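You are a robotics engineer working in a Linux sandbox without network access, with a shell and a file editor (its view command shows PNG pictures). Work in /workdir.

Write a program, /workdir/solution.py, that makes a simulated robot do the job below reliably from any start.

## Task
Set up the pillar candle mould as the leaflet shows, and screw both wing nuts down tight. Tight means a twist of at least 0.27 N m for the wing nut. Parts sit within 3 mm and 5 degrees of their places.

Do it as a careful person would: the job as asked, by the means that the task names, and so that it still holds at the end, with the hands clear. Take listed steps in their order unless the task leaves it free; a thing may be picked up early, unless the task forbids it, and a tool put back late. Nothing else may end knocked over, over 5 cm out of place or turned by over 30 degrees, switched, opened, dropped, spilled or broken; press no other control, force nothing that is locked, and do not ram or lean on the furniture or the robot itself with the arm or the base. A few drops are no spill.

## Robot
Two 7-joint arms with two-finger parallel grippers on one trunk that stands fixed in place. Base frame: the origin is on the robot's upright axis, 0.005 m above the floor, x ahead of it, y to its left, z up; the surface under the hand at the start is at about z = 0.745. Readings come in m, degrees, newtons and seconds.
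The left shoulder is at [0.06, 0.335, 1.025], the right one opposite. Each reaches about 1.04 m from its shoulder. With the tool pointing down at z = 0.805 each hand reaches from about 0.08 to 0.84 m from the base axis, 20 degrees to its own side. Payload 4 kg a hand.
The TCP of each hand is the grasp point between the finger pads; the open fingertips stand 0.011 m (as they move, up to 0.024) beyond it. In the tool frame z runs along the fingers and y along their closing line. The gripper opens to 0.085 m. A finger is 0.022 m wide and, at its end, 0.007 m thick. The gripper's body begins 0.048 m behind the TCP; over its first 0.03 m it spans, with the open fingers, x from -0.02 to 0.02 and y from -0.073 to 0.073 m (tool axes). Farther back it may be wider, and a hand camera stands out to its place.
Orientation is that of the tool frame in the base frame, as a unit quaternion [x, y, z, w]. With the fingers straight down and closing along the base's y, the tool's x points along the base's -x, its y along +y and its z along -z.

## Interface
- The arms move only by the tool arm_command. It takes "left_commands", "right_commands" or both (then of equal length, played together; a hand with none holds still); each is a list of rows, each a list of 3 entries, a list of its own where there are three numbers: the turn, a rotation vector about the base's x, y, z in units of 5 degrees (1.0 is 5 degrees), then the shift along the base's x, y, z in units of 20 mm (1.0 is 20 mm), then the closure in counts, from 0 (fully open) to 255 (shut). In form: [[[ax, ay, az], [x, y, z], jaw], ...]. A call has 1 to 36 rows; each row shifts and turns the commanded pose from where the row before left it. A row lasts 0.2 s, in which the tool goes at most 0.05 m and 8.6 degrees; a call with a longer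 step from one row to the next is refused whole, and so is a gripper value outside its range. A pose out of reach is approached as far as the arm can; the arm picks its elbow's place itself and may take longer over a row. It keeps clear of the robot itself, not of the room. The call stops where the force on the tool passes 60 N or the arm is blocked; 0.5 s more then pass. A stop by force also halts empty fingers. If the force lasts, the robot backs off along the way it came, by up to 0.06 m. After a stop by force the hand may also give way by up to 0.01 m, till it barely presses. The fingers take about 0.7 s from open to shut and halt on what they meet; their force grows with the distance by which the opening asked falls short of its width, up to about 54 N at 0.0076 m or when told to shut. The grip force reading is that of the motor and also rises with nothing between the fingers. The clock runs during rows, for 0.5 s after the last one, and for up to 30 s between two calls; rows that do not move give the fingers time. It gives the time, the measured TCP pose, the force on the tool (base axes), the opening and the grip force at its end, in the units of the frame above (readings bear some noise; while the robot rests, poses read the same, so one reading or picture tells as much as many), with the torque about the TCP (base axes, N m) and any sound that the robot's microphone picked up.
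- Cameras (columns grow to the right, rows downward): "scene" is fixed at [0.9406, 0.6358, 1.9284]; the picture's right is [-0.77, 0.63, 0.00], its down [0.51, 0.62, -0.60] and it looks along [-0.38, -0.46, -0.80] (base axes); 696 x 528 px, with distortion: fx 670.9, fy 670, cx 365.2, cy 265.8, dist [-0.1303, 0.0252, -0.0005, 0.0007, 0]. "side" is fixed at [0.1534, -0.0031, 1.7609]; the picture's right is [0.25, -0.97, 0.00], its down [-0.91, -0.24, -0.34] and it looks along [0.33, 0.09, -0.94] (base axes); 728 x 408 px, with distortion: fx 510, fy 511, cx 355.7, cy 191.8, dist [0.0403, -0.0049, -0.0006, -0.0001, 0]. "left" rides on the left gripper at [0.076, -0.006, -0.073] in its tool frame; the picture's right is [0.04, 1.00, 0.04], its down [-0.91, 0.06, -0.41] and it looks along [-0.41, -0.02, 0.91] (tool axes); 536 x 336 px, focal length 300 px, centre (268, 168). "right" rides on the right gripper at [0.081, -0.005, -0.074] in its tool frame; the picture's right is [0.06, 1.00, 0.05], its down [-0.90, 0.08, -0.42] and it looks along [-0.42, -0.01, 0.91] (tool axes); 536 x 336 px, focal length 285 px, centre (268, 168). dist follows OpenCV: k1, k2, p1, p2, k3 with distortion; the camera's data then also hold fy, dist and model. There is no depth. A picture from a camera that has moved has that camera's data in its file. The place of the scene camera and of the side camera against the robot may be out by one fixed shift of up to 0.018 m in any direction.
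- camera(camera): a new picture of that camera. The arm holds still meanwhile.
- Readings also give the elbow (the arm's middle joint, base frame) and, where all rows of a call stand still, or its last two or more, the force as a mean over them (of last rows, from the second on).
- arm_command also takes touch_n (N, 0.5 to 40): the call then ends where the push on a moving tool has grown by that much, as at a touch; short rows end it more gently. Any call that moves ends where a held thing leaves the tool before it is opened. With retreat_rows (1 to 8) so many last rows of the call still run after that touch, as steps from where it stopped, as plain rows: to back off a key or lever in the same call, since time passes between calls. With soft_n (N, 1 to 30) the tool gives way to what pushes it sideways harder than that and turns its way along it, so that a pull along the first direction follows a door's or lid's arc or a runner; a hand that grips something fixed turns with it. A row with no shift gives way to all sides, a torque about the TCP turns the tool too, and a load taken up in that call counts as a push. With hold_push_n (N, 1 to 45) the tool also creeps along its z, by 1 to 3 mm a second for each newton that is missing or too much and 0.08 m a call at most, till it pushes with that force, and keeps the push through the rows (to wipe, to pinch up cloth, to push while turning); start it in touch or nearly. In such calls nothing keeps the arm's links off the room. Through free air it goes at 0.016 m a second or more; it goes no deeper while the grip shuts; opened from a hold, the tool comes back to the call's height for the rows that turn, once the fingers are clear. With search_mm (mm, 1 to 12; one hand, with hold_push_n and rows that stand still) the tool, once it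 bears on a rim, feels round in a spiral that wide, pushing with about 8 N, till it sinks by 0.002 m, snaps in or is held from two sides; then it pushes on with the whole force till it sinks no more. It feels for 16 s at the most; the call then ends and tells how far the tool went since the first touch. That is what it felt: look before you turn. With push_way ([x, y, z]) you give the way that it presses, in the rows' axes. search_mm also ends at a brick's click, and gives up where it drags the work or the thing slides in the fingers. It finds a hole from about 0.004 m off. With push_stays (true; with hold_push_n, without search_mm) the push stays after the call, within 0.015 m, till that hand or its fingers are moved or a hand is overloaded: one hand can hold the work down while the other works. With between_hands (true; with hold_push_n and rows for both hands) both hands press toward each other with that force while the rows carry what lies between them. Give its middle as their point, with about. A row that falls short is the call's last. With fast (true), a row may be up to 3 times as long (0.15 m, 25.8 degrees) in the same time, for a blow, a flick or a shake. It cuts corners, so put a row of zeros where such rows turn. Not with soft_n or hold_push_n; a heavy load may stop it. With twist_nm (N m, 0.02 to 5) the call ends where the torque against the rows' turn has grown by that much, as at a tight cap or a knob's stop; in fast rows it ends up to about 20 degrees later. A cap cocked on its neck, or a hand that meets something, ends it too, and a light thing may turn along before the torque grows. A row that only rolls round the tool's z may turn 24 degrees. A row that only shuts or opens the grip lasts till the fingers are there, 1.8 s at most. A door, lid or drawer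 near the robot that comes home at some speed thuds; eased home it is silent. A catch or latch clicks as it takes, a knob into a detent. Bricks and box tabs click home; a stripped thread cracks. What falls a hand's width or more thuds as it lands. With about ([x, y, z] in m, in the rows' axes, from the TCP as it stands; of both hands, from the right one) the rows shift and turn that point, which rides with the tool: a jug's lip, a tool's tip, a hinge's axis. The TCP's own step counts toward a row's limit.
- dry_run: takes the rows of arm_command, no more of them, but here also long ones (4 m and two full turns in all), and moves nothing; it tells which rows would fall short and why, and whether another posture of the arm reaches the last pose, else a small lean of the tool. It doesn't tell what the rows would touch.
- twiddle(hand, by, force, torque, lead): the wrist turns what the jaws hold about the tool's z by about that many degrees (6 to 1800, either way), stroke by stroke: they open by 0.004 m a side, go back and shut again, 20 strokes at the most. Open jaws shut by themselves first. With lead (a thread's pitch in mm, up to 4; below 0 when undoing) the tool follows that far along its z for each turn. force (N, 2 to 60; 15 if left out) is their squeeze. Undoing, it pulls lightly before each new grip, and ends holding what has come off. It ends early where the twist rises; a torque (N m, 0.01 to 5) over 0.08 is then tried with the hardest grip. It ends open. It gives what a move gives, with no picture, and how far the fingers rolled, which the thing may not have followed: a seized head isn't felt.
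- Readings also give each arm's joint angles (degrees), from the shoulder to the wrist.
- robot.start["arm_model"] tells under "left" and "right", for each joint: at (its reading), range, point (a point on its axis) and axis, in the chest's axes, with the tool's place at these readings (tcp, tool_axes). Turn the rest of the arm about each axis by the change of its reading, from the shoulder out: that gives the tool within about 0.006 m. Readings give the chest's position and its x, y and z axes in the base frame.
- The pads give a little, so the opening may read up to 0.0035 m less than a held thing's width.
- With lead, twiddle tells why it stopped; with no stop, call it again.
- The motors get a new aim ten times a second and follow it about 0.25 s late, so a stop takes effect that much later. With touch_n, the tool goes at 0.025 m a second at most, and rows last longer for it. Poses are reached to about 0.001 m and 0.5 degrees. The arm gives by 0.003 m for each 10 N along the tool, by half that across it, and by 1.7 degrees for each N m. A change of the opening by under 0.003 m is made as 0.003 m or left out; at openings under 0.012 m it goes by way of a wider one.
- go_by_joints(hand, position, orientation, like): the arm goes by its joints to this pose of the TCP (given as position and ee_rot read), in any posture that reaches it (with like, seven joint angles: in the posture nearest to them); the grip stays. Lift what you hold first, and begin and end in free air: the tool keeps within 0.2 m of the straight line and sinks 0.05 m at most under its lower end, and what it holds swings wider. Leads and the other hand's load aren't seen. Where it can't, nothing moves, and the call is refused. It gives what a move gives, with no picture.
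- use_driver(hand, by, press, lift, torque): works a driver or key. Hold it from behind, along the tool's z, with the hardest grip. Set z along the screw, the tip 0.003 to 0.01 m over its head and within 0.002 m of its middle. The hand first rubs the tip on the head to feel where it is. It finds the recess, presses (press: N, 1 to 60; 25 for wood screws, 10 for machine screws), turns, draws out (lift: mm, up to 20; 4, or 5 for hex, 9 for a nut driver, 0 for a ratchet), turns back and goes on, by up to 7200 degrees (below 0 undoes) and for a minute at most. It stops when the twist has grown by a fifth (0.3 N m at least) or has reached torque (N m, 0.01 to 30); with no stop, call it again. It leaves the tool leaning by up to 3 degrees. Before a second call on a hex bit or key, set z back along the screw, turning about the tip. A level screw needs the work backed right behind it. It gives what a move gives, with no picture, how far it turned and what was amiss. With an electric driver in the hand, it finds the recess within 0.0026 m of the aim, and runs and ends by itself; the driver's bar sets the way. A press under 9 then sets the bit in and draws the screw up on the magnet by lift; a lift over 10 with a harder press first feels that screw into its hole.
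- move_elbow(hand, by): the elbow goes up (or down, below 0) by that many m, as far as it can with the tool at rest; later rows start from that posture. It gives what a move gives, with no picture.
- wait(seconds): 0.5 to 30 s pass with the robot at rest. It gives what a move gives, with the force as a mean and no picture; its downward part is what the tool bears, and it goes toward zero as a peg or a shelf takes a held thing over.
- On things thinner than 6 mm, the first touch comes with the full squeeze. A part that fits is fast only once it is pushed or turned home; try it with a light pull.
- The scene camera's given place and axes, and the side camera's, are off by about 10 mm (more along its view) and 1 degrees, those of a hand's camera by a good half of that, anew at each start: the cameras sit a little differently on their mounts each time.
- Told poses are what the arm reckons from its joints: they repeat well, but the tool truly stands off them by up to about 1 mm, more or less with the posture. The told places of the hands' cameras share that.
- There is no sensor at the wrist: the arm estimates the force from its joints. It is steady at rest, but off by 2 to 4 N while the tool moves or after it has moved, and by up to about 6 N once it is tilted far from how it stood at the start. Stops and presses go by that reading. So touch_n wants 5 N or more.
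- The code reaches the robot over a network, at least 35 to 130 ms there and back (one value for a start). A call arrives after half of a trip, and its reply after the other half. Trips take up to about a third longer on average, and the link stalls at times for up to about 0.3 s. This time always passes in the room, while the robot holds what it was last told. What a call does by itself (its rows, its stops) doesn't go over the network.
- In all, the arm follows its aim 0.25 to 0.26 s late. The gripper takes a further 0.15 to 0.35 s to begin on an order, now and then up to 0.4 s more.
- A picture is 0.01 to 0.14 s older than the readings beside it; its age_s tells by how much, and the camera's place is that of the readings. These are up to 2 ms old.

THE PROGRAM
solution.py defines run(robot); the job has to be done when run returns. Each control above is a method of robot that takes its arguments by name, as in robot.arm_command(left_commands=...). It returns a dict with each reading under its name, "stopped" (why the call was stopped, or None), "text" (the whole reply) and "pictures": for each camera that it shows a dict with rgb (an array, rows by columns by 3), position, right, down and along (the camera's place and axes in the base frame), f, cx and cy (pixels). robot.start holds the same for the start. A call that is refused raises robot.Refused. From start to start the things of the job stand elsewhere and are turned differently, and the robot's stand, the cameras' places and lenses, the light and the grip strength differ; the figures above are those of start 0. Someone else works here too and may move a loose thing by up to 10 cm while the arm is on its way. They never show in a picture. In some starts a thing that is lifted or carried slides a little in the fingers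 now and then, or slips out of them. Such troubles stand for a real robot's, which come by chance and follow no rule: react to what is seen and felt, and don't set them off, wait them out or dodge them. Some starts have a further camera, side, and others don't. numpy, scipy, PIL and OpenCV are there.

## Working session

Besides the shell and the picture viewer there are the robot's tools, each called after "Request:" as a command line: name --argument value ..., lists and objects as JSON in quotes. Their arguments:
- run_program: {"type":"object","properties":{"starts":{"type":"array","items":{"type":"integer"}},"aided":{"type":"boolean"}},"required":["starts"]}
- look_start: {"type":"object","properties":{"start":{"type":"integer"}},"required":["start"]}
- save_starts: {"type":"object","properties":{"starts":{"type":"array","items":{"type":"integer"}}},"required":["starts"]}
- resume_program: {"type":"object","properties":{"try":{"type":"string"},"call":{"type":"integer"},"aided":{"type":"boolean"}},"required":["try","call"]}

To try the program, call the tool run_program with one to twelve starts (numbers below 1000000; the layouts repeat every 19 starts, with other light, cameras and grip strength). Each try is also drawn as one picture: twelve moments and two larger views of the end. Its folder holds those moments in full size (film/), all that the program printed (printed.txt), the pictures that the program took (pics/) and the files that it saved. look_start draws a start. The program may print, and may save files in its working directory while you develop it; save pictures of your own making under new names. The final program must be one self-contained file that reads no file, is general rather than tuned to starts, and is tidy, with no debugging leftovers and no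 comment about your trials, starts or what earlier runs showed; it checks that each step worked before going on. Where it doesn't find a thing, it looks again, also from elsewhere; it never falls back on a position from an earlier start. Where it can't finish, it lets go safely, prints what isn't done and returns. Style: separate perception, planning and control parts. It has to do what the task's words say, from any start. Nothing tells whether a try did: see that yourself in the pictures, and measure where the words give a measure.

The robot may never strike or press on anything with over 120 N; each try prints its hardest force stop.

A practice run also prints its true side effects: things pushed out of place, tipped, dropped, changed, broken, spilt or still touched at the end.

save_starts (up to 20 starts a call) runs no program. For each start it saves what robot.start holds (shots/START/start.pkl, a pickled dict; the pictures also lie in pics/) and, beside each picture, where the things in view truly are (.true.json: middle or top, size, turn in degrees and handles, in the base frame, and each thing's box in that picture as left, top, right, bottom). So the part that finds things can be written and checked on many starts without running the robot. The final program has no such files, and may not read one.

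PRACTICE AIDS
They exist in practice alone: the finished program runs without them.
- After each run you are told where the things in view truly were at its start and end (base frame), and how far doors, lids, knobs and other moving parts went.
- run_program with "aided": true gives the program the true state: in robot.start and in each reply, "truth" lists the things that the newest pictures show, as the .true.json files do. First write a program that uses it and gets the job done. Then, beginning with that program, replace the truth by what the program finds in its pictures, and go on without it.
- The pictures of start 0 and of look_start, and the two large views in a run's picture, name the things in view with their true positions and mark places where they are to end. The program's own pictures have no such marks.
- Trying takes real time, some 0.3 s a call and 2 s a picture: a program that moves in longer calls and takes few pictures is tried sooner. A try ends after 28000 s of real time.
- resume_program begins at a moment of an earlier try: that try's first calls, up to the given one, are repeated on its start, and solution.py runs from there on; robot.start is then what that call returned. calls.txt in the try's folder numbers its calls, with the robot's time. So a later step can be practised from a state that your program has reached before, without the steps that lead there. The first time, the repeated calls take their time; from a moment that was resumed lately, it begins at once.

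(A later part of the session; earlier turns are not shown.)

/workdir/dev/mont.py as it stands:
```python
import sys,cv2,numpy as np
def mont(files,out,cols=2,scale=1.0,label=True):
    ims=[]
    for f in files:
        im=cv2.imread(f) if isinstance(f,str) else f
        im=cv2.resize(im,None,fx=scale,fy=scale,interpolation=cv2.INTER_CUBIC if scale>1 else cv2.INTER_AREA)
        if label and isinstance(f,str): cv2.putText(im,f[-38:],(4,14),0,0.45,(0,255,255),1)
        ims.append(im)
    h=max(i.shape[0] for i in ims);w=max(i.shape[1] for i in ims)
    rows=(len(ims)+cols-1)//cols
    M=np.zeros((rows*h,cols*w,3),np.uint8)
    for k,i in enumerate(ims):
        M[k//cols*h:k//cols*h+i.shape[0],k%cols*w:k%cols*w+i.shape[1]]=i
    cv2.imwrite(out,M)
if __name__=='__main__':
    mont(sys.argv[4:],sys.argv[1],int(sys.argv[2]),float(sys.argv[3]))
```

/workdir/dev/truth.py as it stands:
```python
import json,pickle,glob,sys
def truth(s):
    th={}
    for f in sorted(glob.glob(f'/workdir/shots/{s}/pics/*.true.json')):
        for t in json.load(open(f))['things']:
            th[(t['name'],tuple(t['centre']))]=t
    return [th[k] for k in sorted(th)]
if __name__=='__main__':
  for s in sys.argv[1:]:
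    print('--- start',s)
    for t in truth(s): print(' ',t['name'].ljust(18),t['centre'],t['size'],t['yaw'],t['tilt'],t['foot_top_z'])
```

```bash
cd /workdir && P=runs/004_start14/pics; python3 - <<'E'
import cv2,sys; sys.path.insert(0,'dev')
from mont import mont
P='runs/004_start14/pics/'
mont([cv2.rotate(cv2.imread(P+f'{i:03d}_right.png'),cv2.ROTATE_180) for i in (5,7,11,9)],'view/a.png',2,1.8)
E
python3 dev/mont.py view/b.png 2 1.8 $P/{015,017,020,023,026,028}_right.png;python3 dev/mont.py view/c.png 2 1.8 $P/{031,033,035,038,040}_right.png
```

```text
(no output)
```

View /workdir/view/a.png

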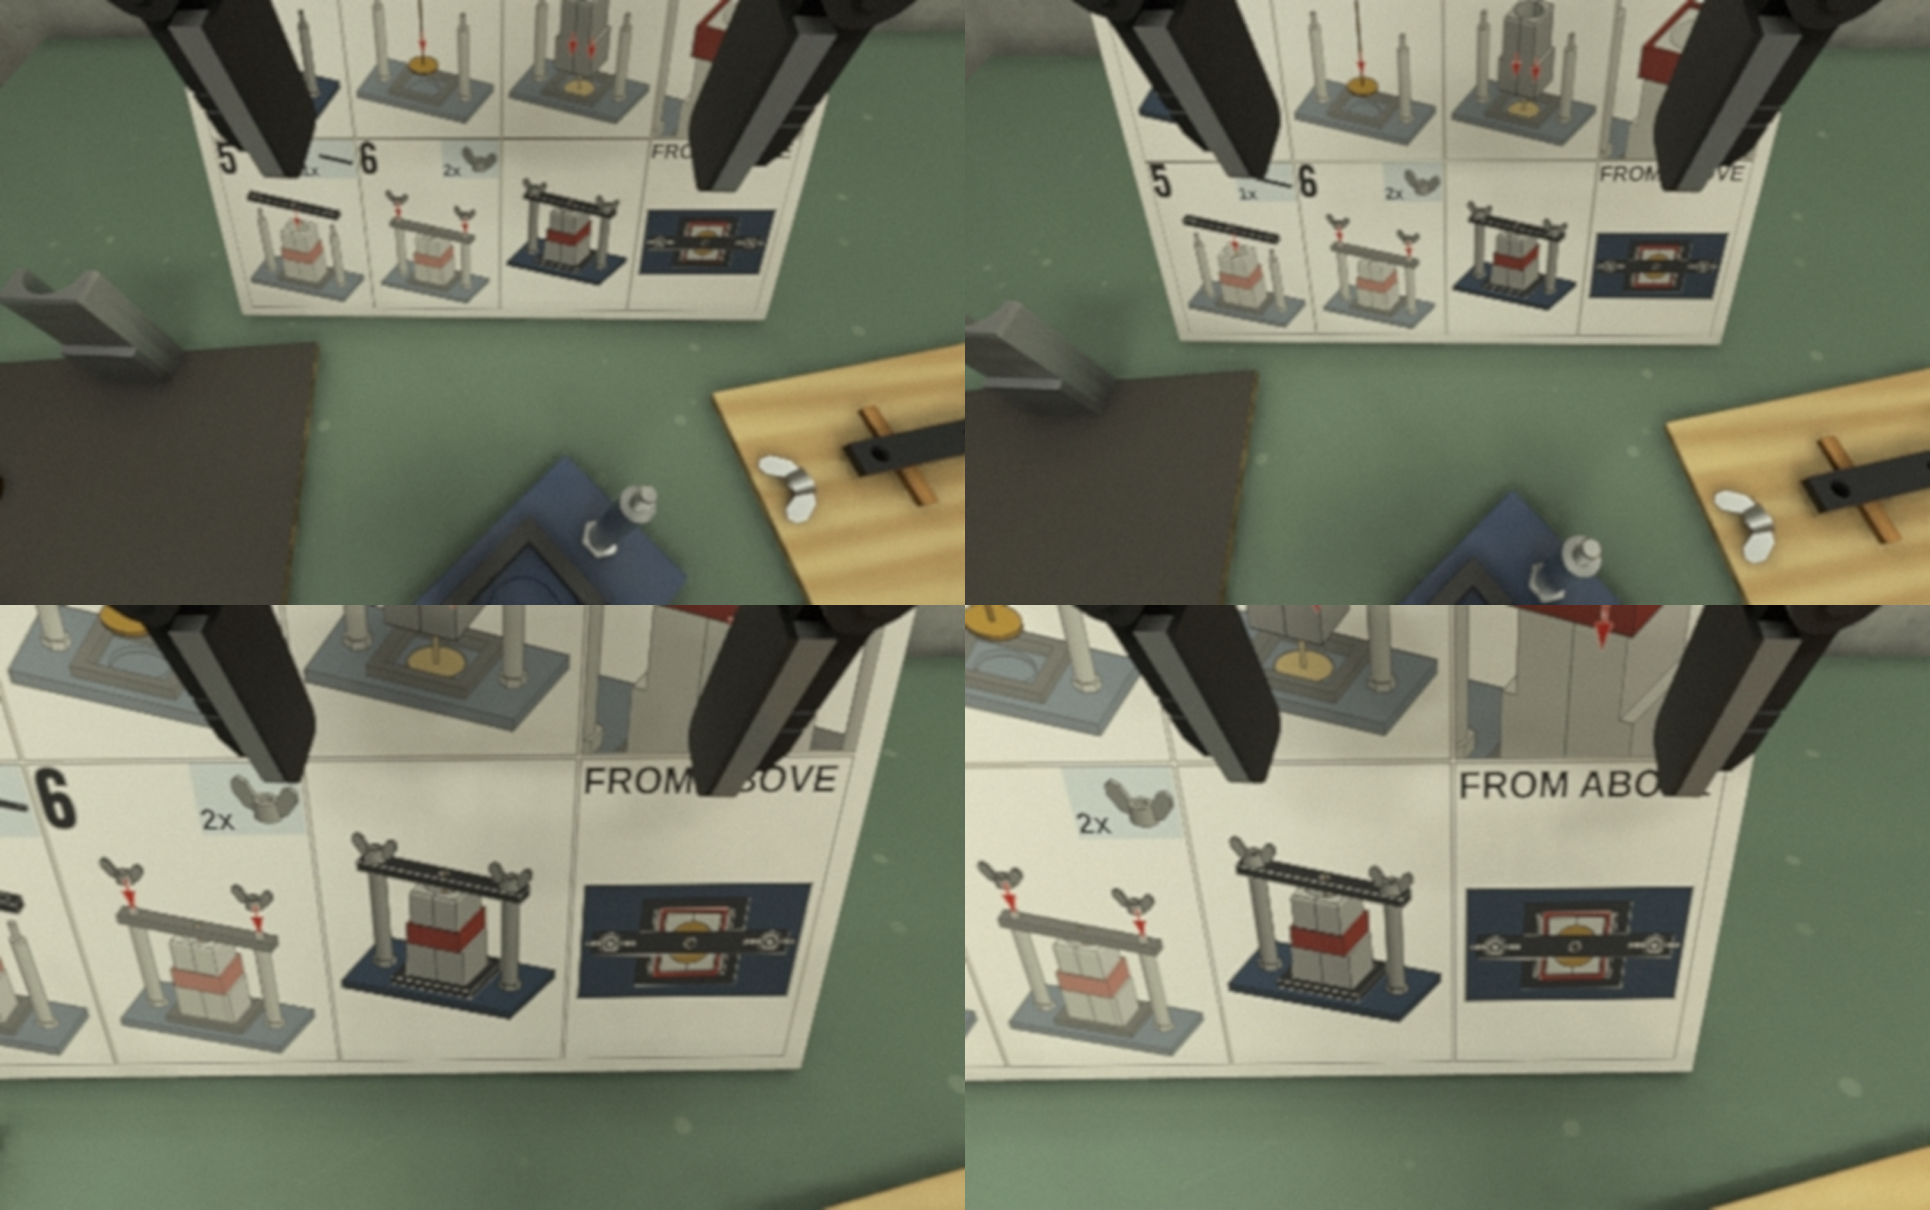

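View /workdir/view/b.png

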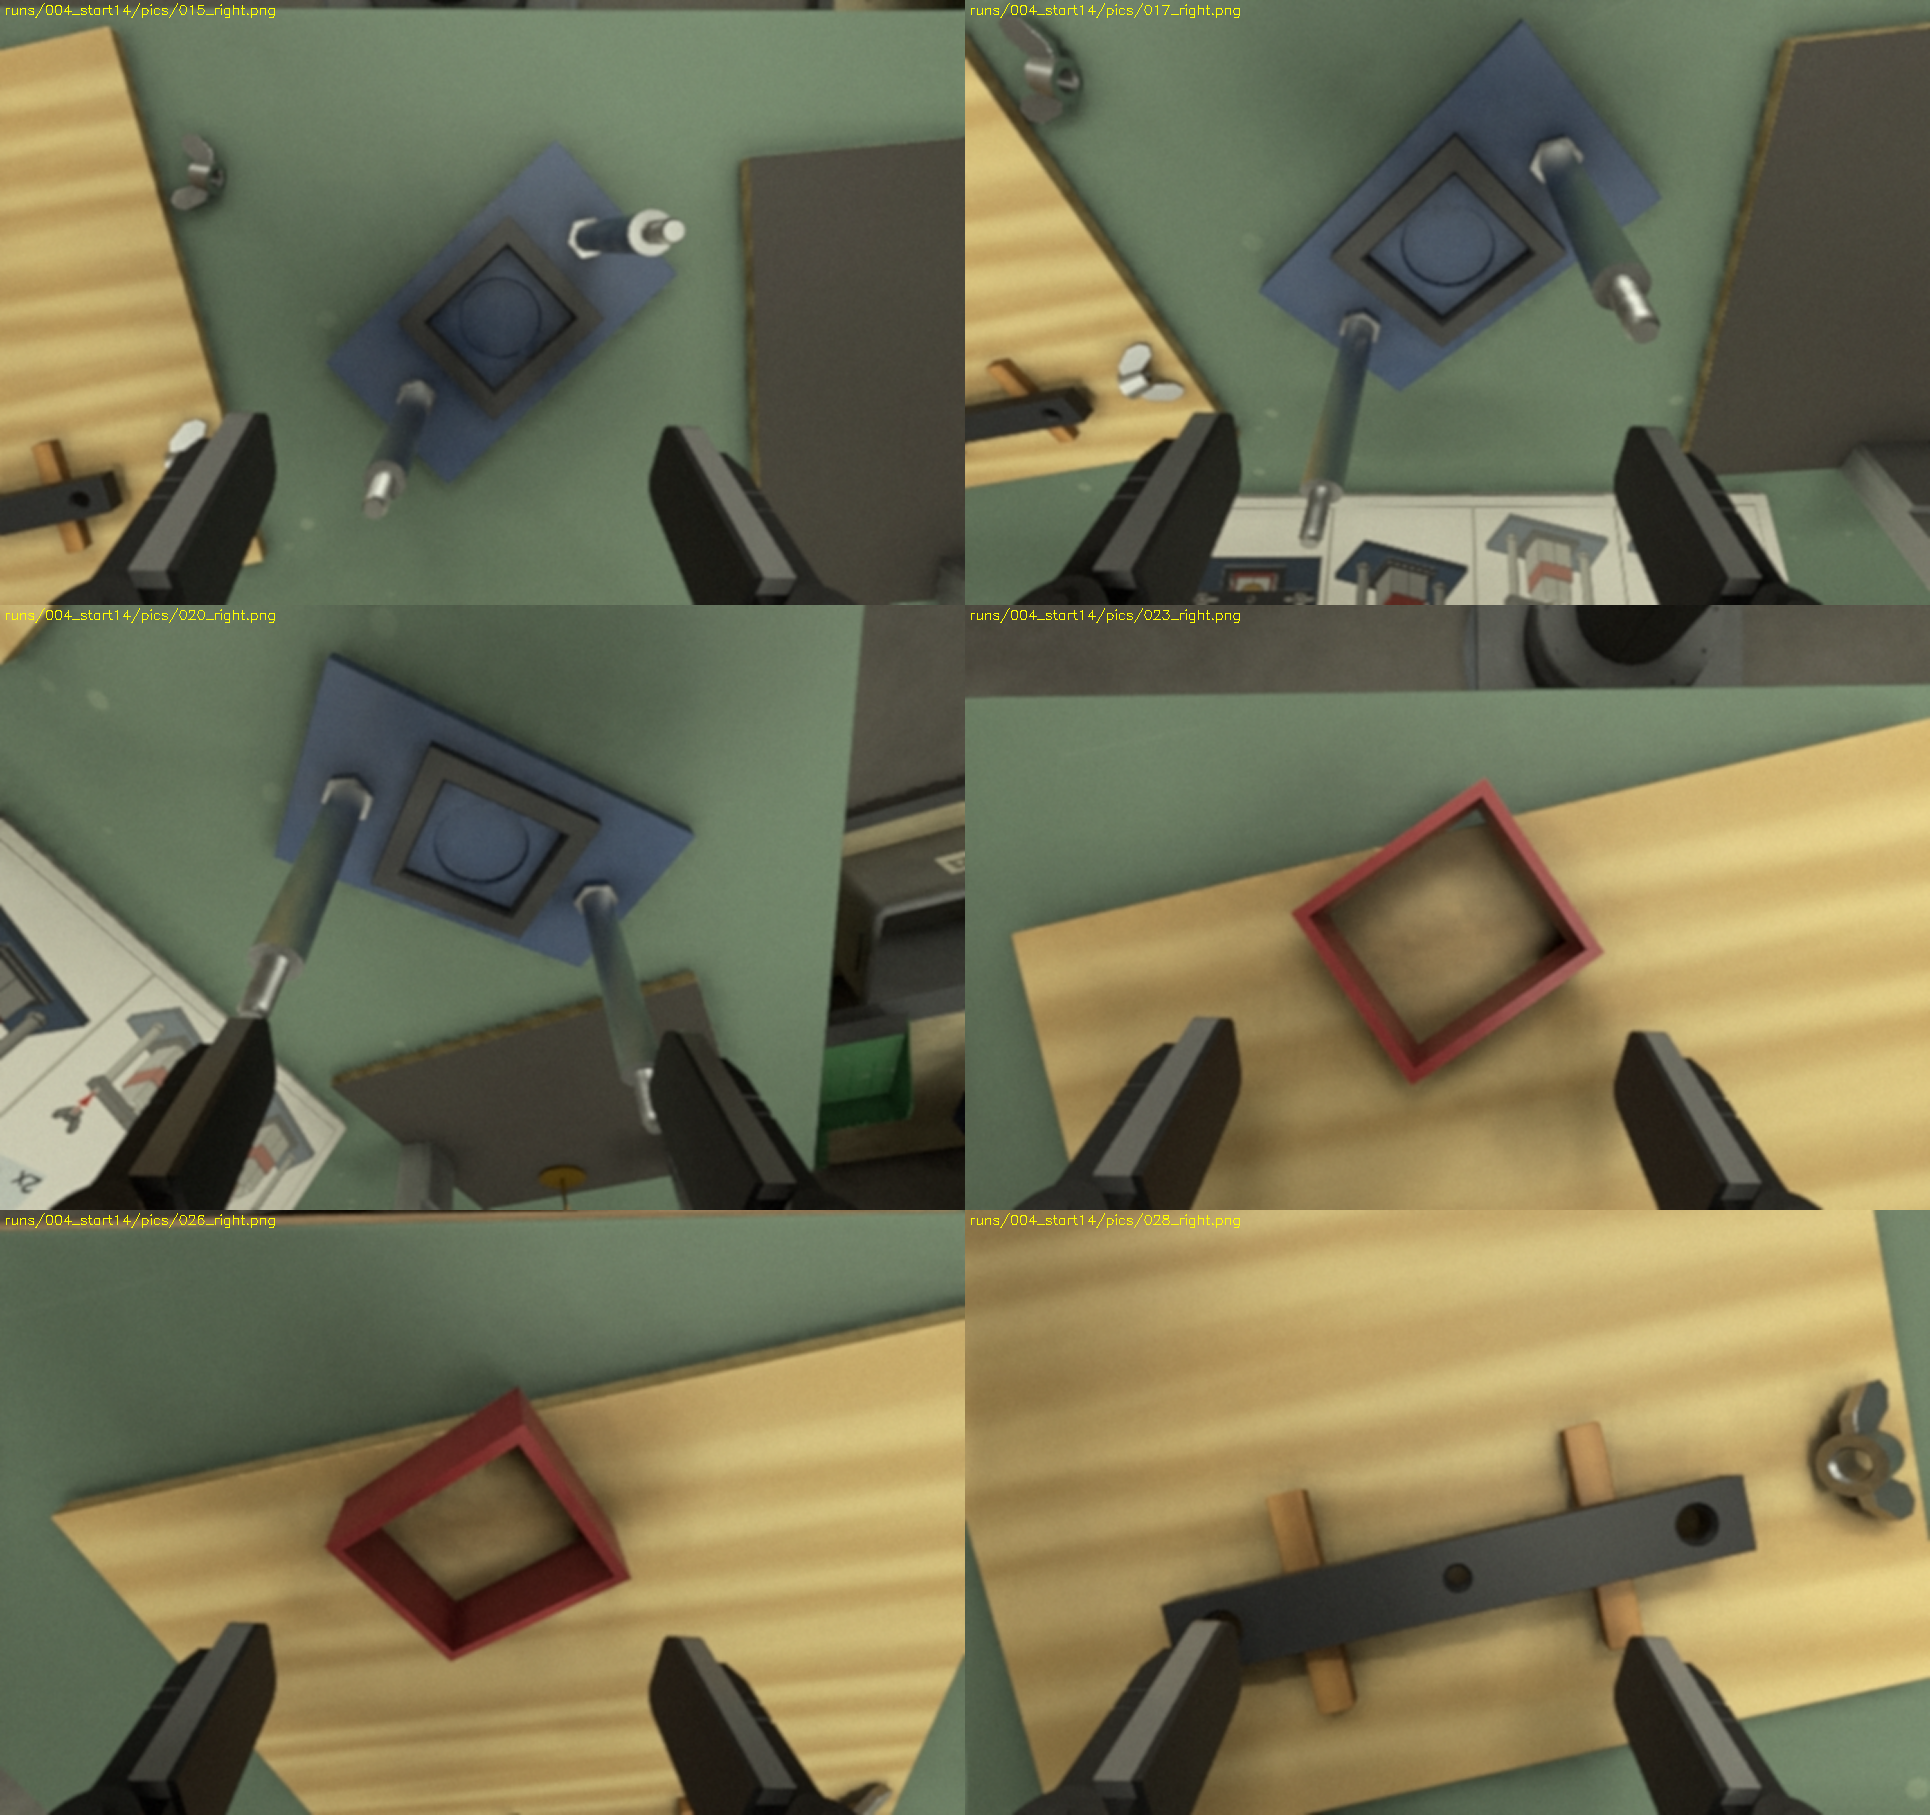

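View /workdir/view/c.png

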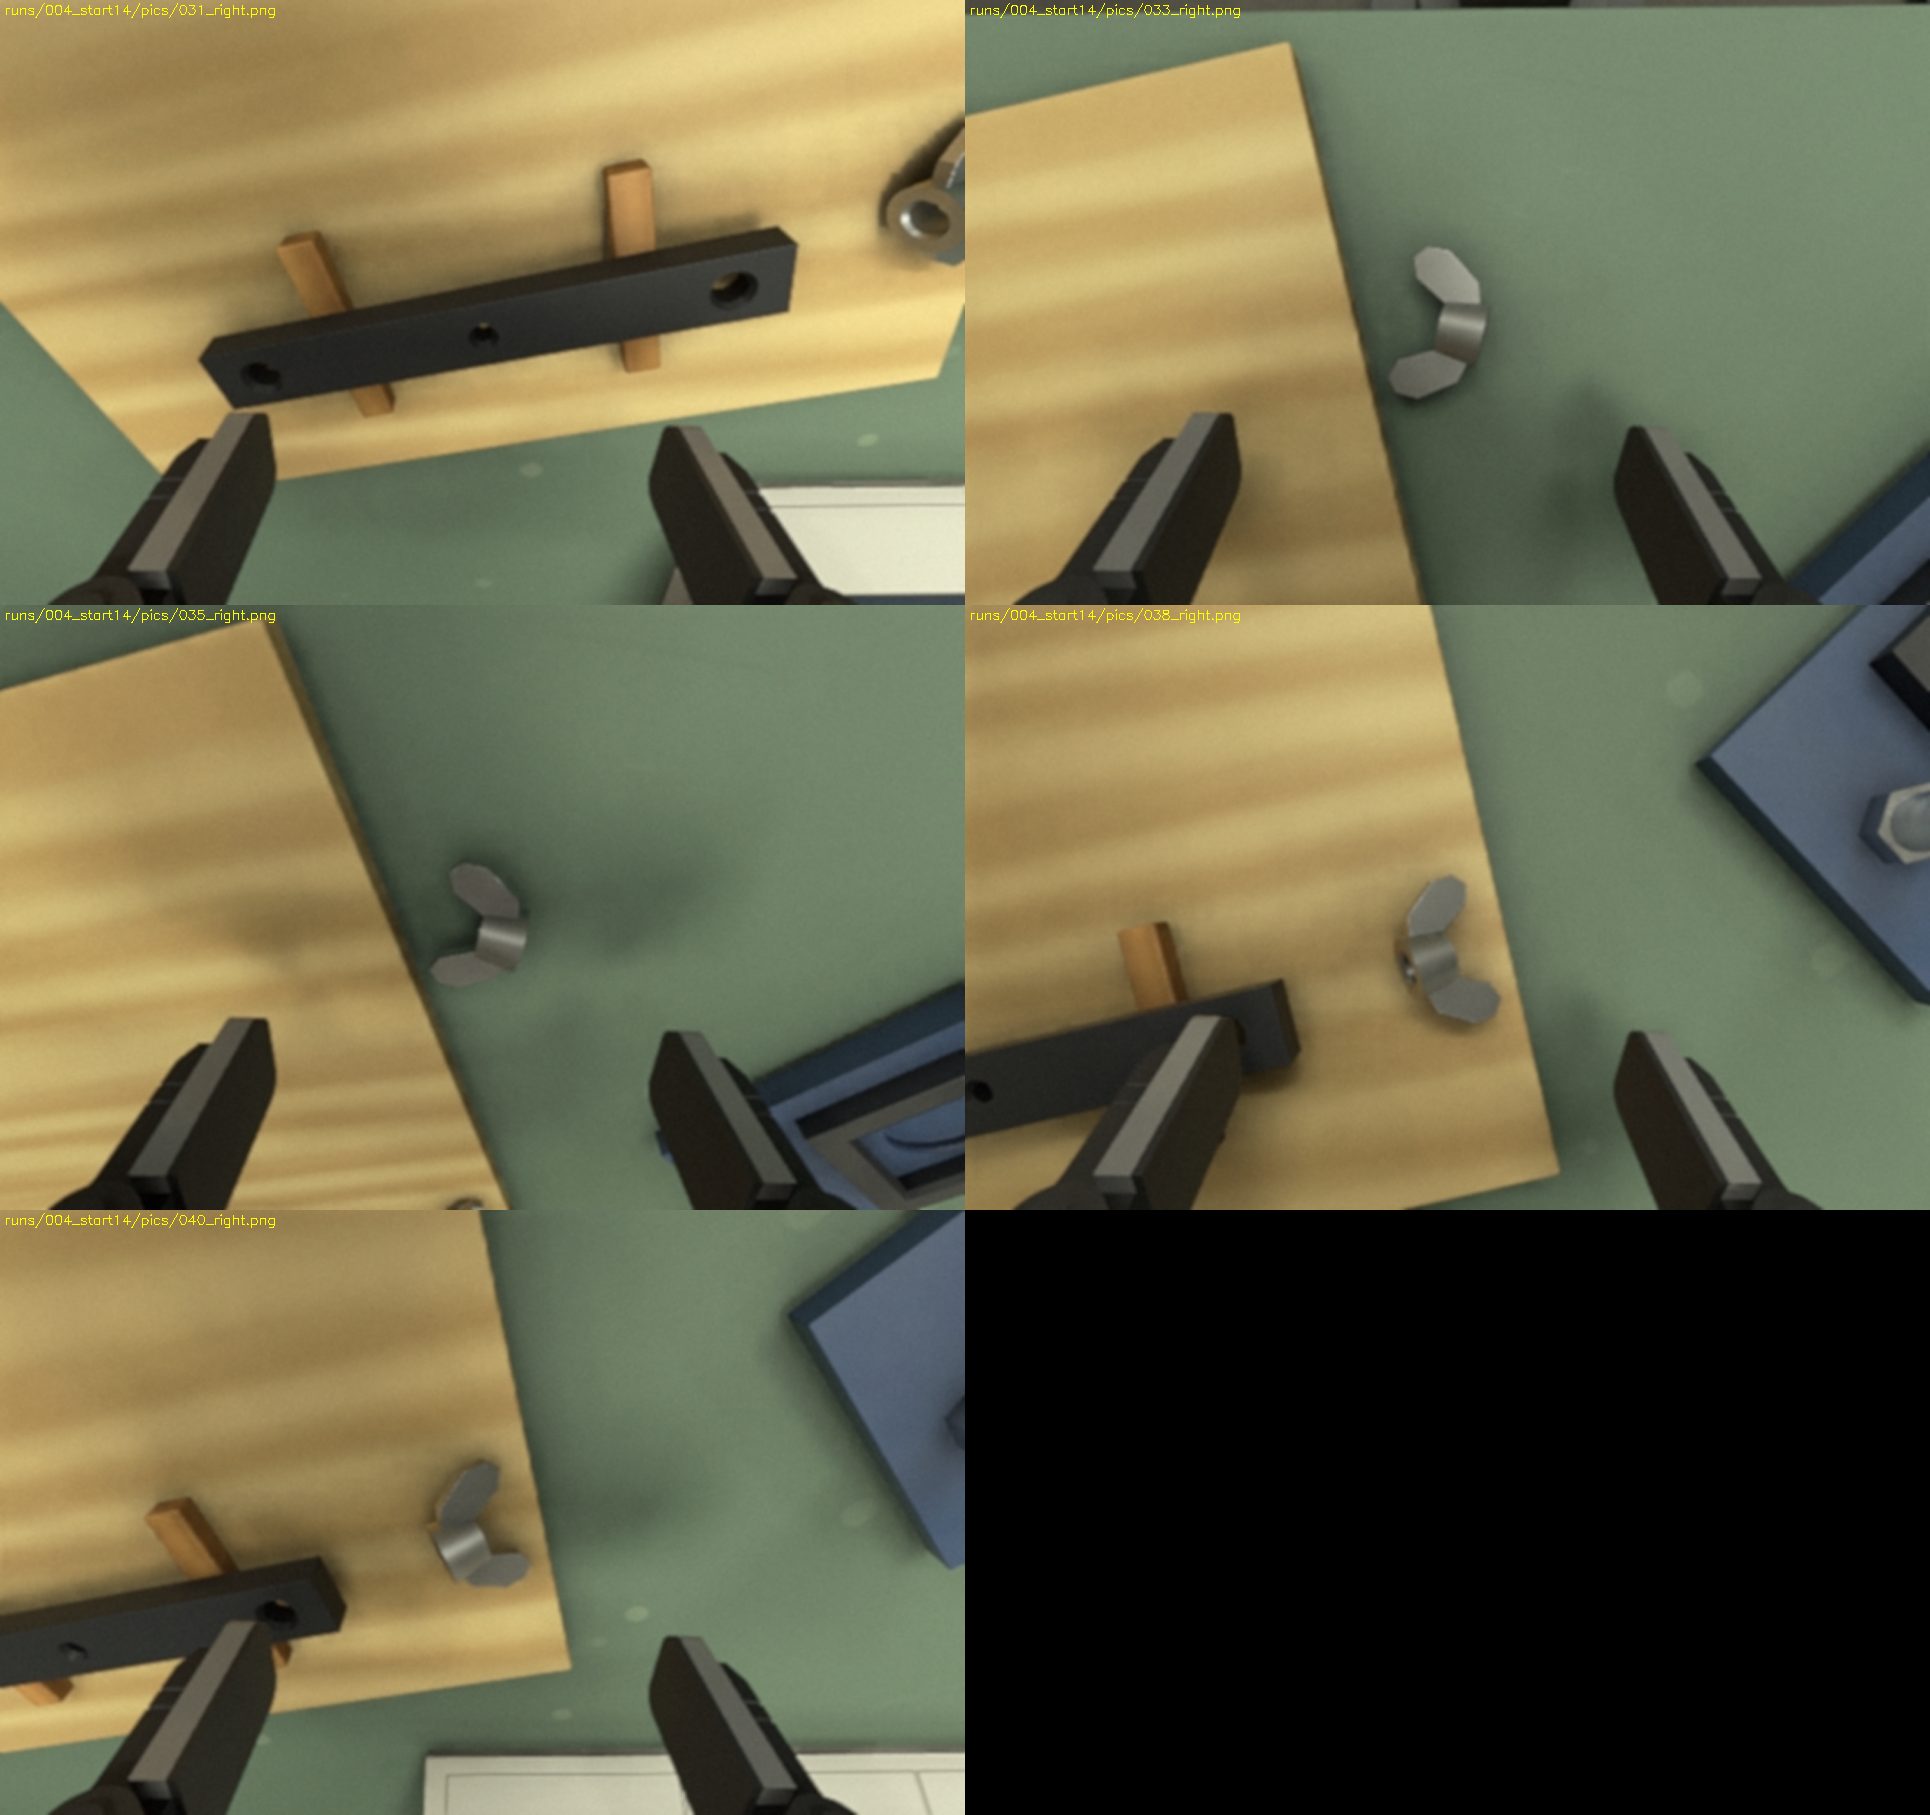

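```bash
cd /workdir && P=runs/004_start14/pics; python3 dev/mont.py view/b.png 2 1.7 $P/{044,046,051,053,055,060}_left.png
```

```text
(no output)
```

View /workdir/view/b.png

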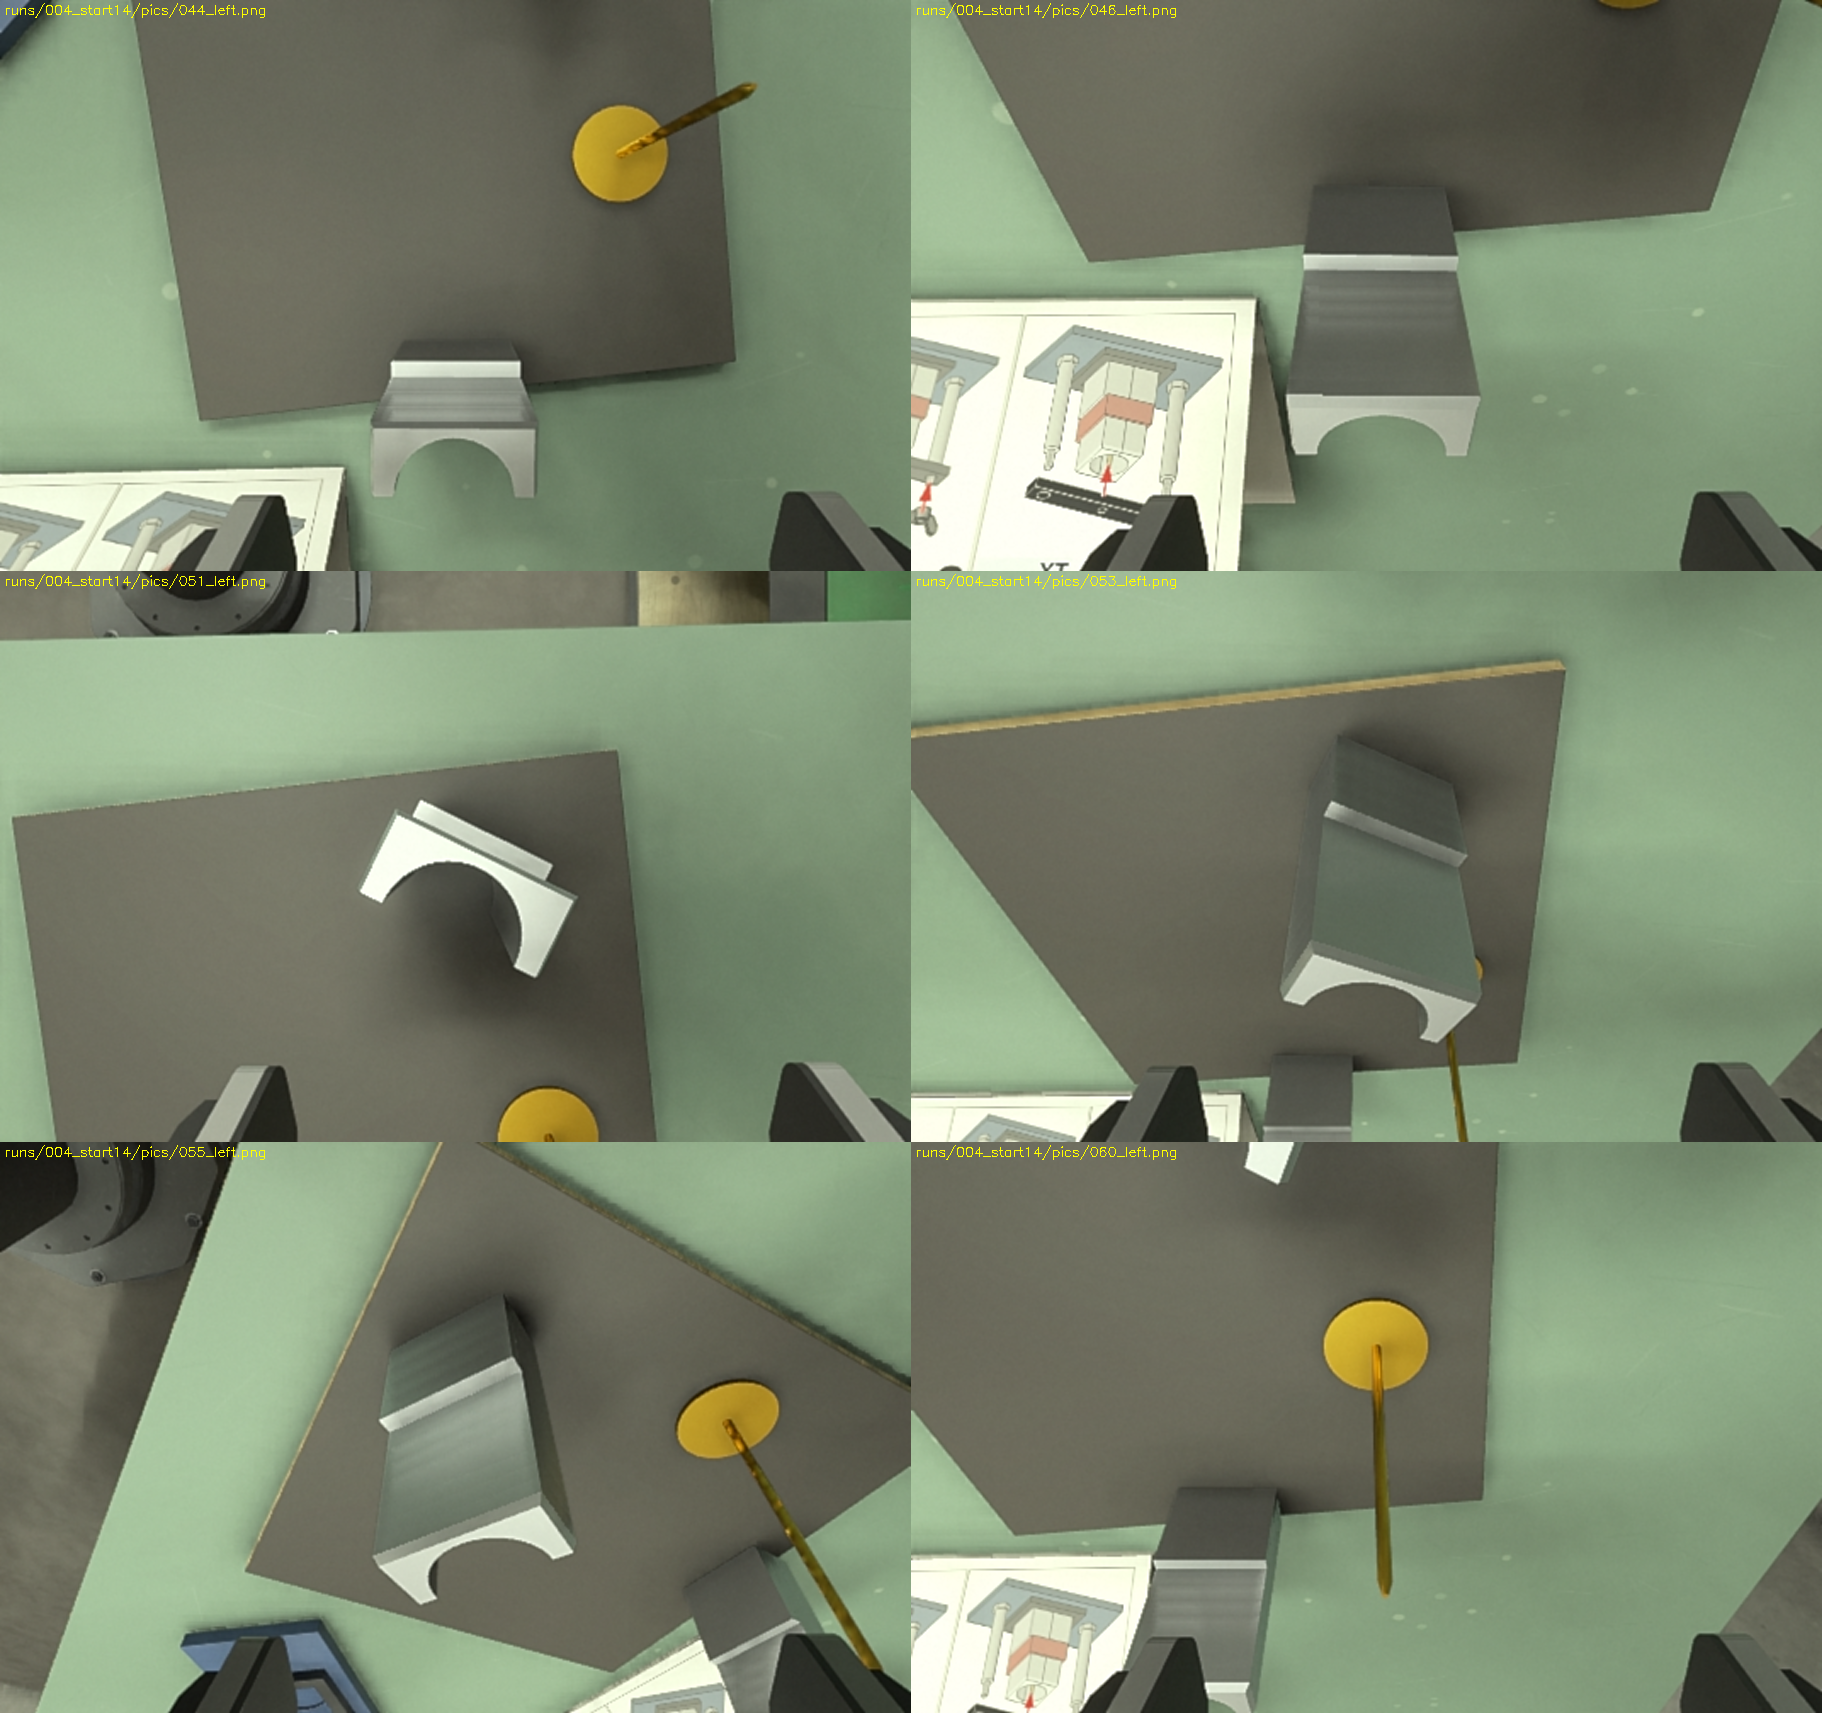

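```bash
cd /workdir && cat > /tmp/t.py <<'E'
import pickle,numpy as np,glob,cv2,sys
sys.path.insert(0,'dev')
from truth import truth
from mont import mont
from scipy.spatial.transform import Rotation as Rot
ims=[]
for s in list(range(38)):
    d=pickle.load(open(f'shots/{s}/start.pkl','rb'))
    o=f'{s:2d} '
    for h in ('left','right'):
        c=d['pictures'][h]; R=Rot.from_quat(d[h+'_ee_rot']).as_matrix(); p=np.array(d[h+'_position'])
        cp=R.T@(c['position']-p); C=R.T@np.c_[c['right'],c['down'],c['along']]
        t=C.T@(-cp); uv=t[:2]/t[2]*c['f']+[c['cx'],c['cy']]
        o+=f"{np.round(cp*1000).astype(int)} pitch {np.degrees(np.arcsin(-C[0,2])):.0f} f {c['f']:.0f} tcp {uv.round().astype(int)} {c['rgb'].shape[:2]} {'dist' in c} | "
    if s<22: print(o)
for lay in range(19):
    best=None
    for s in (lay,lay+19):
        d=pickle.load(open(f'shots/{s}/start.pkl','rb'))
        L=[t for t in truth(lay)+truth(lay+19) if t['name']=='mould leaflet']
        if not L: continue
        L=L[0]; R=Rot.from_euler('z',L['yaw'],degrees=True).as_matrix()
        P=np.array([[-.21,.05,.132],[.21,.05,.132],[.21,-.096,-.132],[-.21,-.096,-.132]])@R.T+L['centre']
        for k in ('scene','side'):
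            c=d['pictures'].get(k)
            if c is None: continue
            X=(P-c['position'])@np.c_[c['right'],c['down'],c['along']]
            uv=cv2.projectPoints(X,np.zeros(3),np.zeros(3),np.array([[c['f'],0,c['cx']],[0,c['f'],c['cy']],[0,0,1]]),c.get('dist',np.zeros(5)))[0][:,0]
            H=cv2.getPerspectiveTransform(uv.astype('f4'),np.float32([[0,0],[380,0],[380,270],[0,270]]))
            w=cv2.warpPerspective(c['rgb'][...,::-1],H,(380,270),flags=cv2.INTER_CUBIC)
            sc=cv2.contourArea(uv.astype('f4'),True)*(w.mean(2)>60).mean()**4*cv2.Laplacian(w,cv2.CV_32F).std()
            if best is None or sc>best[0]: best=(sc,w)
    if best: ims.append(best[1]); print(lay,L['centre'],L['yaw'],end='; ')
mont(ims,'view/a.png',5,1)
E
python3 /tmp/t.py
```

```text
 0 [ 77  -6 -74] pitch 24 f 300 tcp [284 289] (336, 536) False | [ 80  -5 -74] pitch 25 f 285 tcp [278 286] (336, 536) False | 
 1 [ 84  -3 -75] pitch 29 f 317 tcp [245 277] (336, 536) False | [ 78  -5 -79] pitch 21 f 307 tcp [281 304] (336, 536) False | 
 2 [ 78  -4 -76] pitch 25 f 288 tcp [272 278] (336, 536) False | [ 77  -2 -78] pitch 27 f 314 tcp [287 267] (336, 536) False | 
 3 [ 81   5 -81] pitch 29 f 288 tcp [248 249] (336, 536) False | [ 76   6 -74] pitch 25 f 316 tcp [227 285] (336, 536) False | 
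 4 [ 81  -6 -78] pitch 26 f 305 tcp [309 274] (336, 536) False | [ 76   4 -80] pitch 27 f 322 tcp [229 262] (336, 536) False | 
 5 [ 84   1 -75] pitch 21 f 284 tcp [273 314] (336, 536) False | [ 76   2 -74] pitch 27 f 287 tcp [256 267] (336, 536) False | 
 6 [ 80  -1 -77] pitch 27 f 345 tcp [248 285] (336, 536) False | [ 83  -4 -79] pitch 25 f 311 tcp [266 292] (336, 536) False | 
 7 [ 84  -3 -75] pitch 25 f 341 tcp [262 311] (336, 536) False | [ 84   5 -78] pitch 28 f 312 tcp [274 279] (336, 536) False | 
 8 [ 80   4 -78] pitch 26 f 311 tcp [284 278] (336, 536) False | [ 81   6 -77] pitch 26 f 323 tcp [241 292] (336, 536) False | 
 9 [ 77   4 -74] pitch 26 f 301 tcp [240 276] (336, 536) False | [ 81   4 -79] pitch 29 f 293 tcp [264 254] (336, 536) False | 
10 [ 82   4 -77] pitch 23 f 323 tcp [248 310] (336, 536) False | [ 81   0 -79] pitch 24 f 307 tcp [278 289] (336, 536) False | 
11 [ 79   1 -75] pitch 28 f 308 tcp [270 271] (336, 536) False | [ 76   5 -77] pitch 26 f 345 tcp [226 285] (336, 536) False | 
12 [ 86  -1 -78] pitch 23 f 316 tcp [263 317] (336, 536) False | [ 81   1 -74] pitch 23 f 298 tcp [259 308] (336, 536) False | 
13 [ 82   5 -76] pitch 23 f 281 tcp [260 295] (336, 536) False | [ 86   4 -80] pitch 25 f 276 tcp [233 278] (336, 536) False | 
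14 [ 78  -1 -76] pitch 22 f 327 tcp [293 310] (336, 536) False | [ 77  -6 -80] pitch 28 f 280 tcp [262 251] (336, 536) False | 
15 [ 78  -5 -80] pitch 26 f 305 tcp [286 270] (336, 536) False | [ 80  -4 -80] pitch 27 f 333 tcp [296 278] (336, 536) False | 
16 [ 77  -3 -77] pitch 30 f 328 tcp [278 255] (336, 536) False | [ 77  -3 -76] pitch 24 f 272 tcp [300 274] (336, 536) False | 
17 [ 82  -1 -75] pitch 24 f 277 tcp [303 283] (336, 536) False | [ 79   3 -78] pitch 30 f 275 tcp [257 246] (336, 536) False | 
18 [ 85  -4 -78] pitch 23 f 282 tcp [269 296] (336, 536) False | [ 77  -3 -75] pitch 28 f 317 tcp [270 271] (336, 536) False | 
19 [ 75   0 -77] pitch 30 f 336 tcp [247 253] (336, 536) False | [ 81   3 -73] pitch 22 f 316 tcp [287 319] (336, 536) False | 
20 [ 82  -3 -75] pitch 25 f 310 tcp [293 293] (336, 536) False | [ 84   1 -79] pitch 26 f 328 tcp [266 294] (336, 536) False | 
21 [ 76   4 -77] pitch 23 f 276 tcp [234 274] (336, 536) False | [ 83   3 -76] pitch 25 f 315 tcp [242 300] (336, 536) False | 
1 [0.782, -0.105, 0.883] -96.0; 2 [0.783, 0.179, 0.881] -83.0; 3 [0.819, -0.135, 0.89] -95.0; 4 [0.787, -0.017, 0.89] -96.0; 6 [0.793, 0.038, 0.885] -84.0; 7 [0.843, -0.091, 0.878] -99.0; 8 [0.751, -0.119, 0.891] -91.0; 9 [0.838, 0.043, 0.881] -85.0; 10 [0.716, -0.101, 0.881] -92.0; 11 [0.757, -0.151, 0.888] -94.0; 13 [0.795, -0.123, 0.891] -94.0; 14 [0.828, 0.089, 0.877] -89.0; 15 [0.777, -0.053, 0.89] -88.0; 18 [0.815, -0.025, 0.881] -84.0; 
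```

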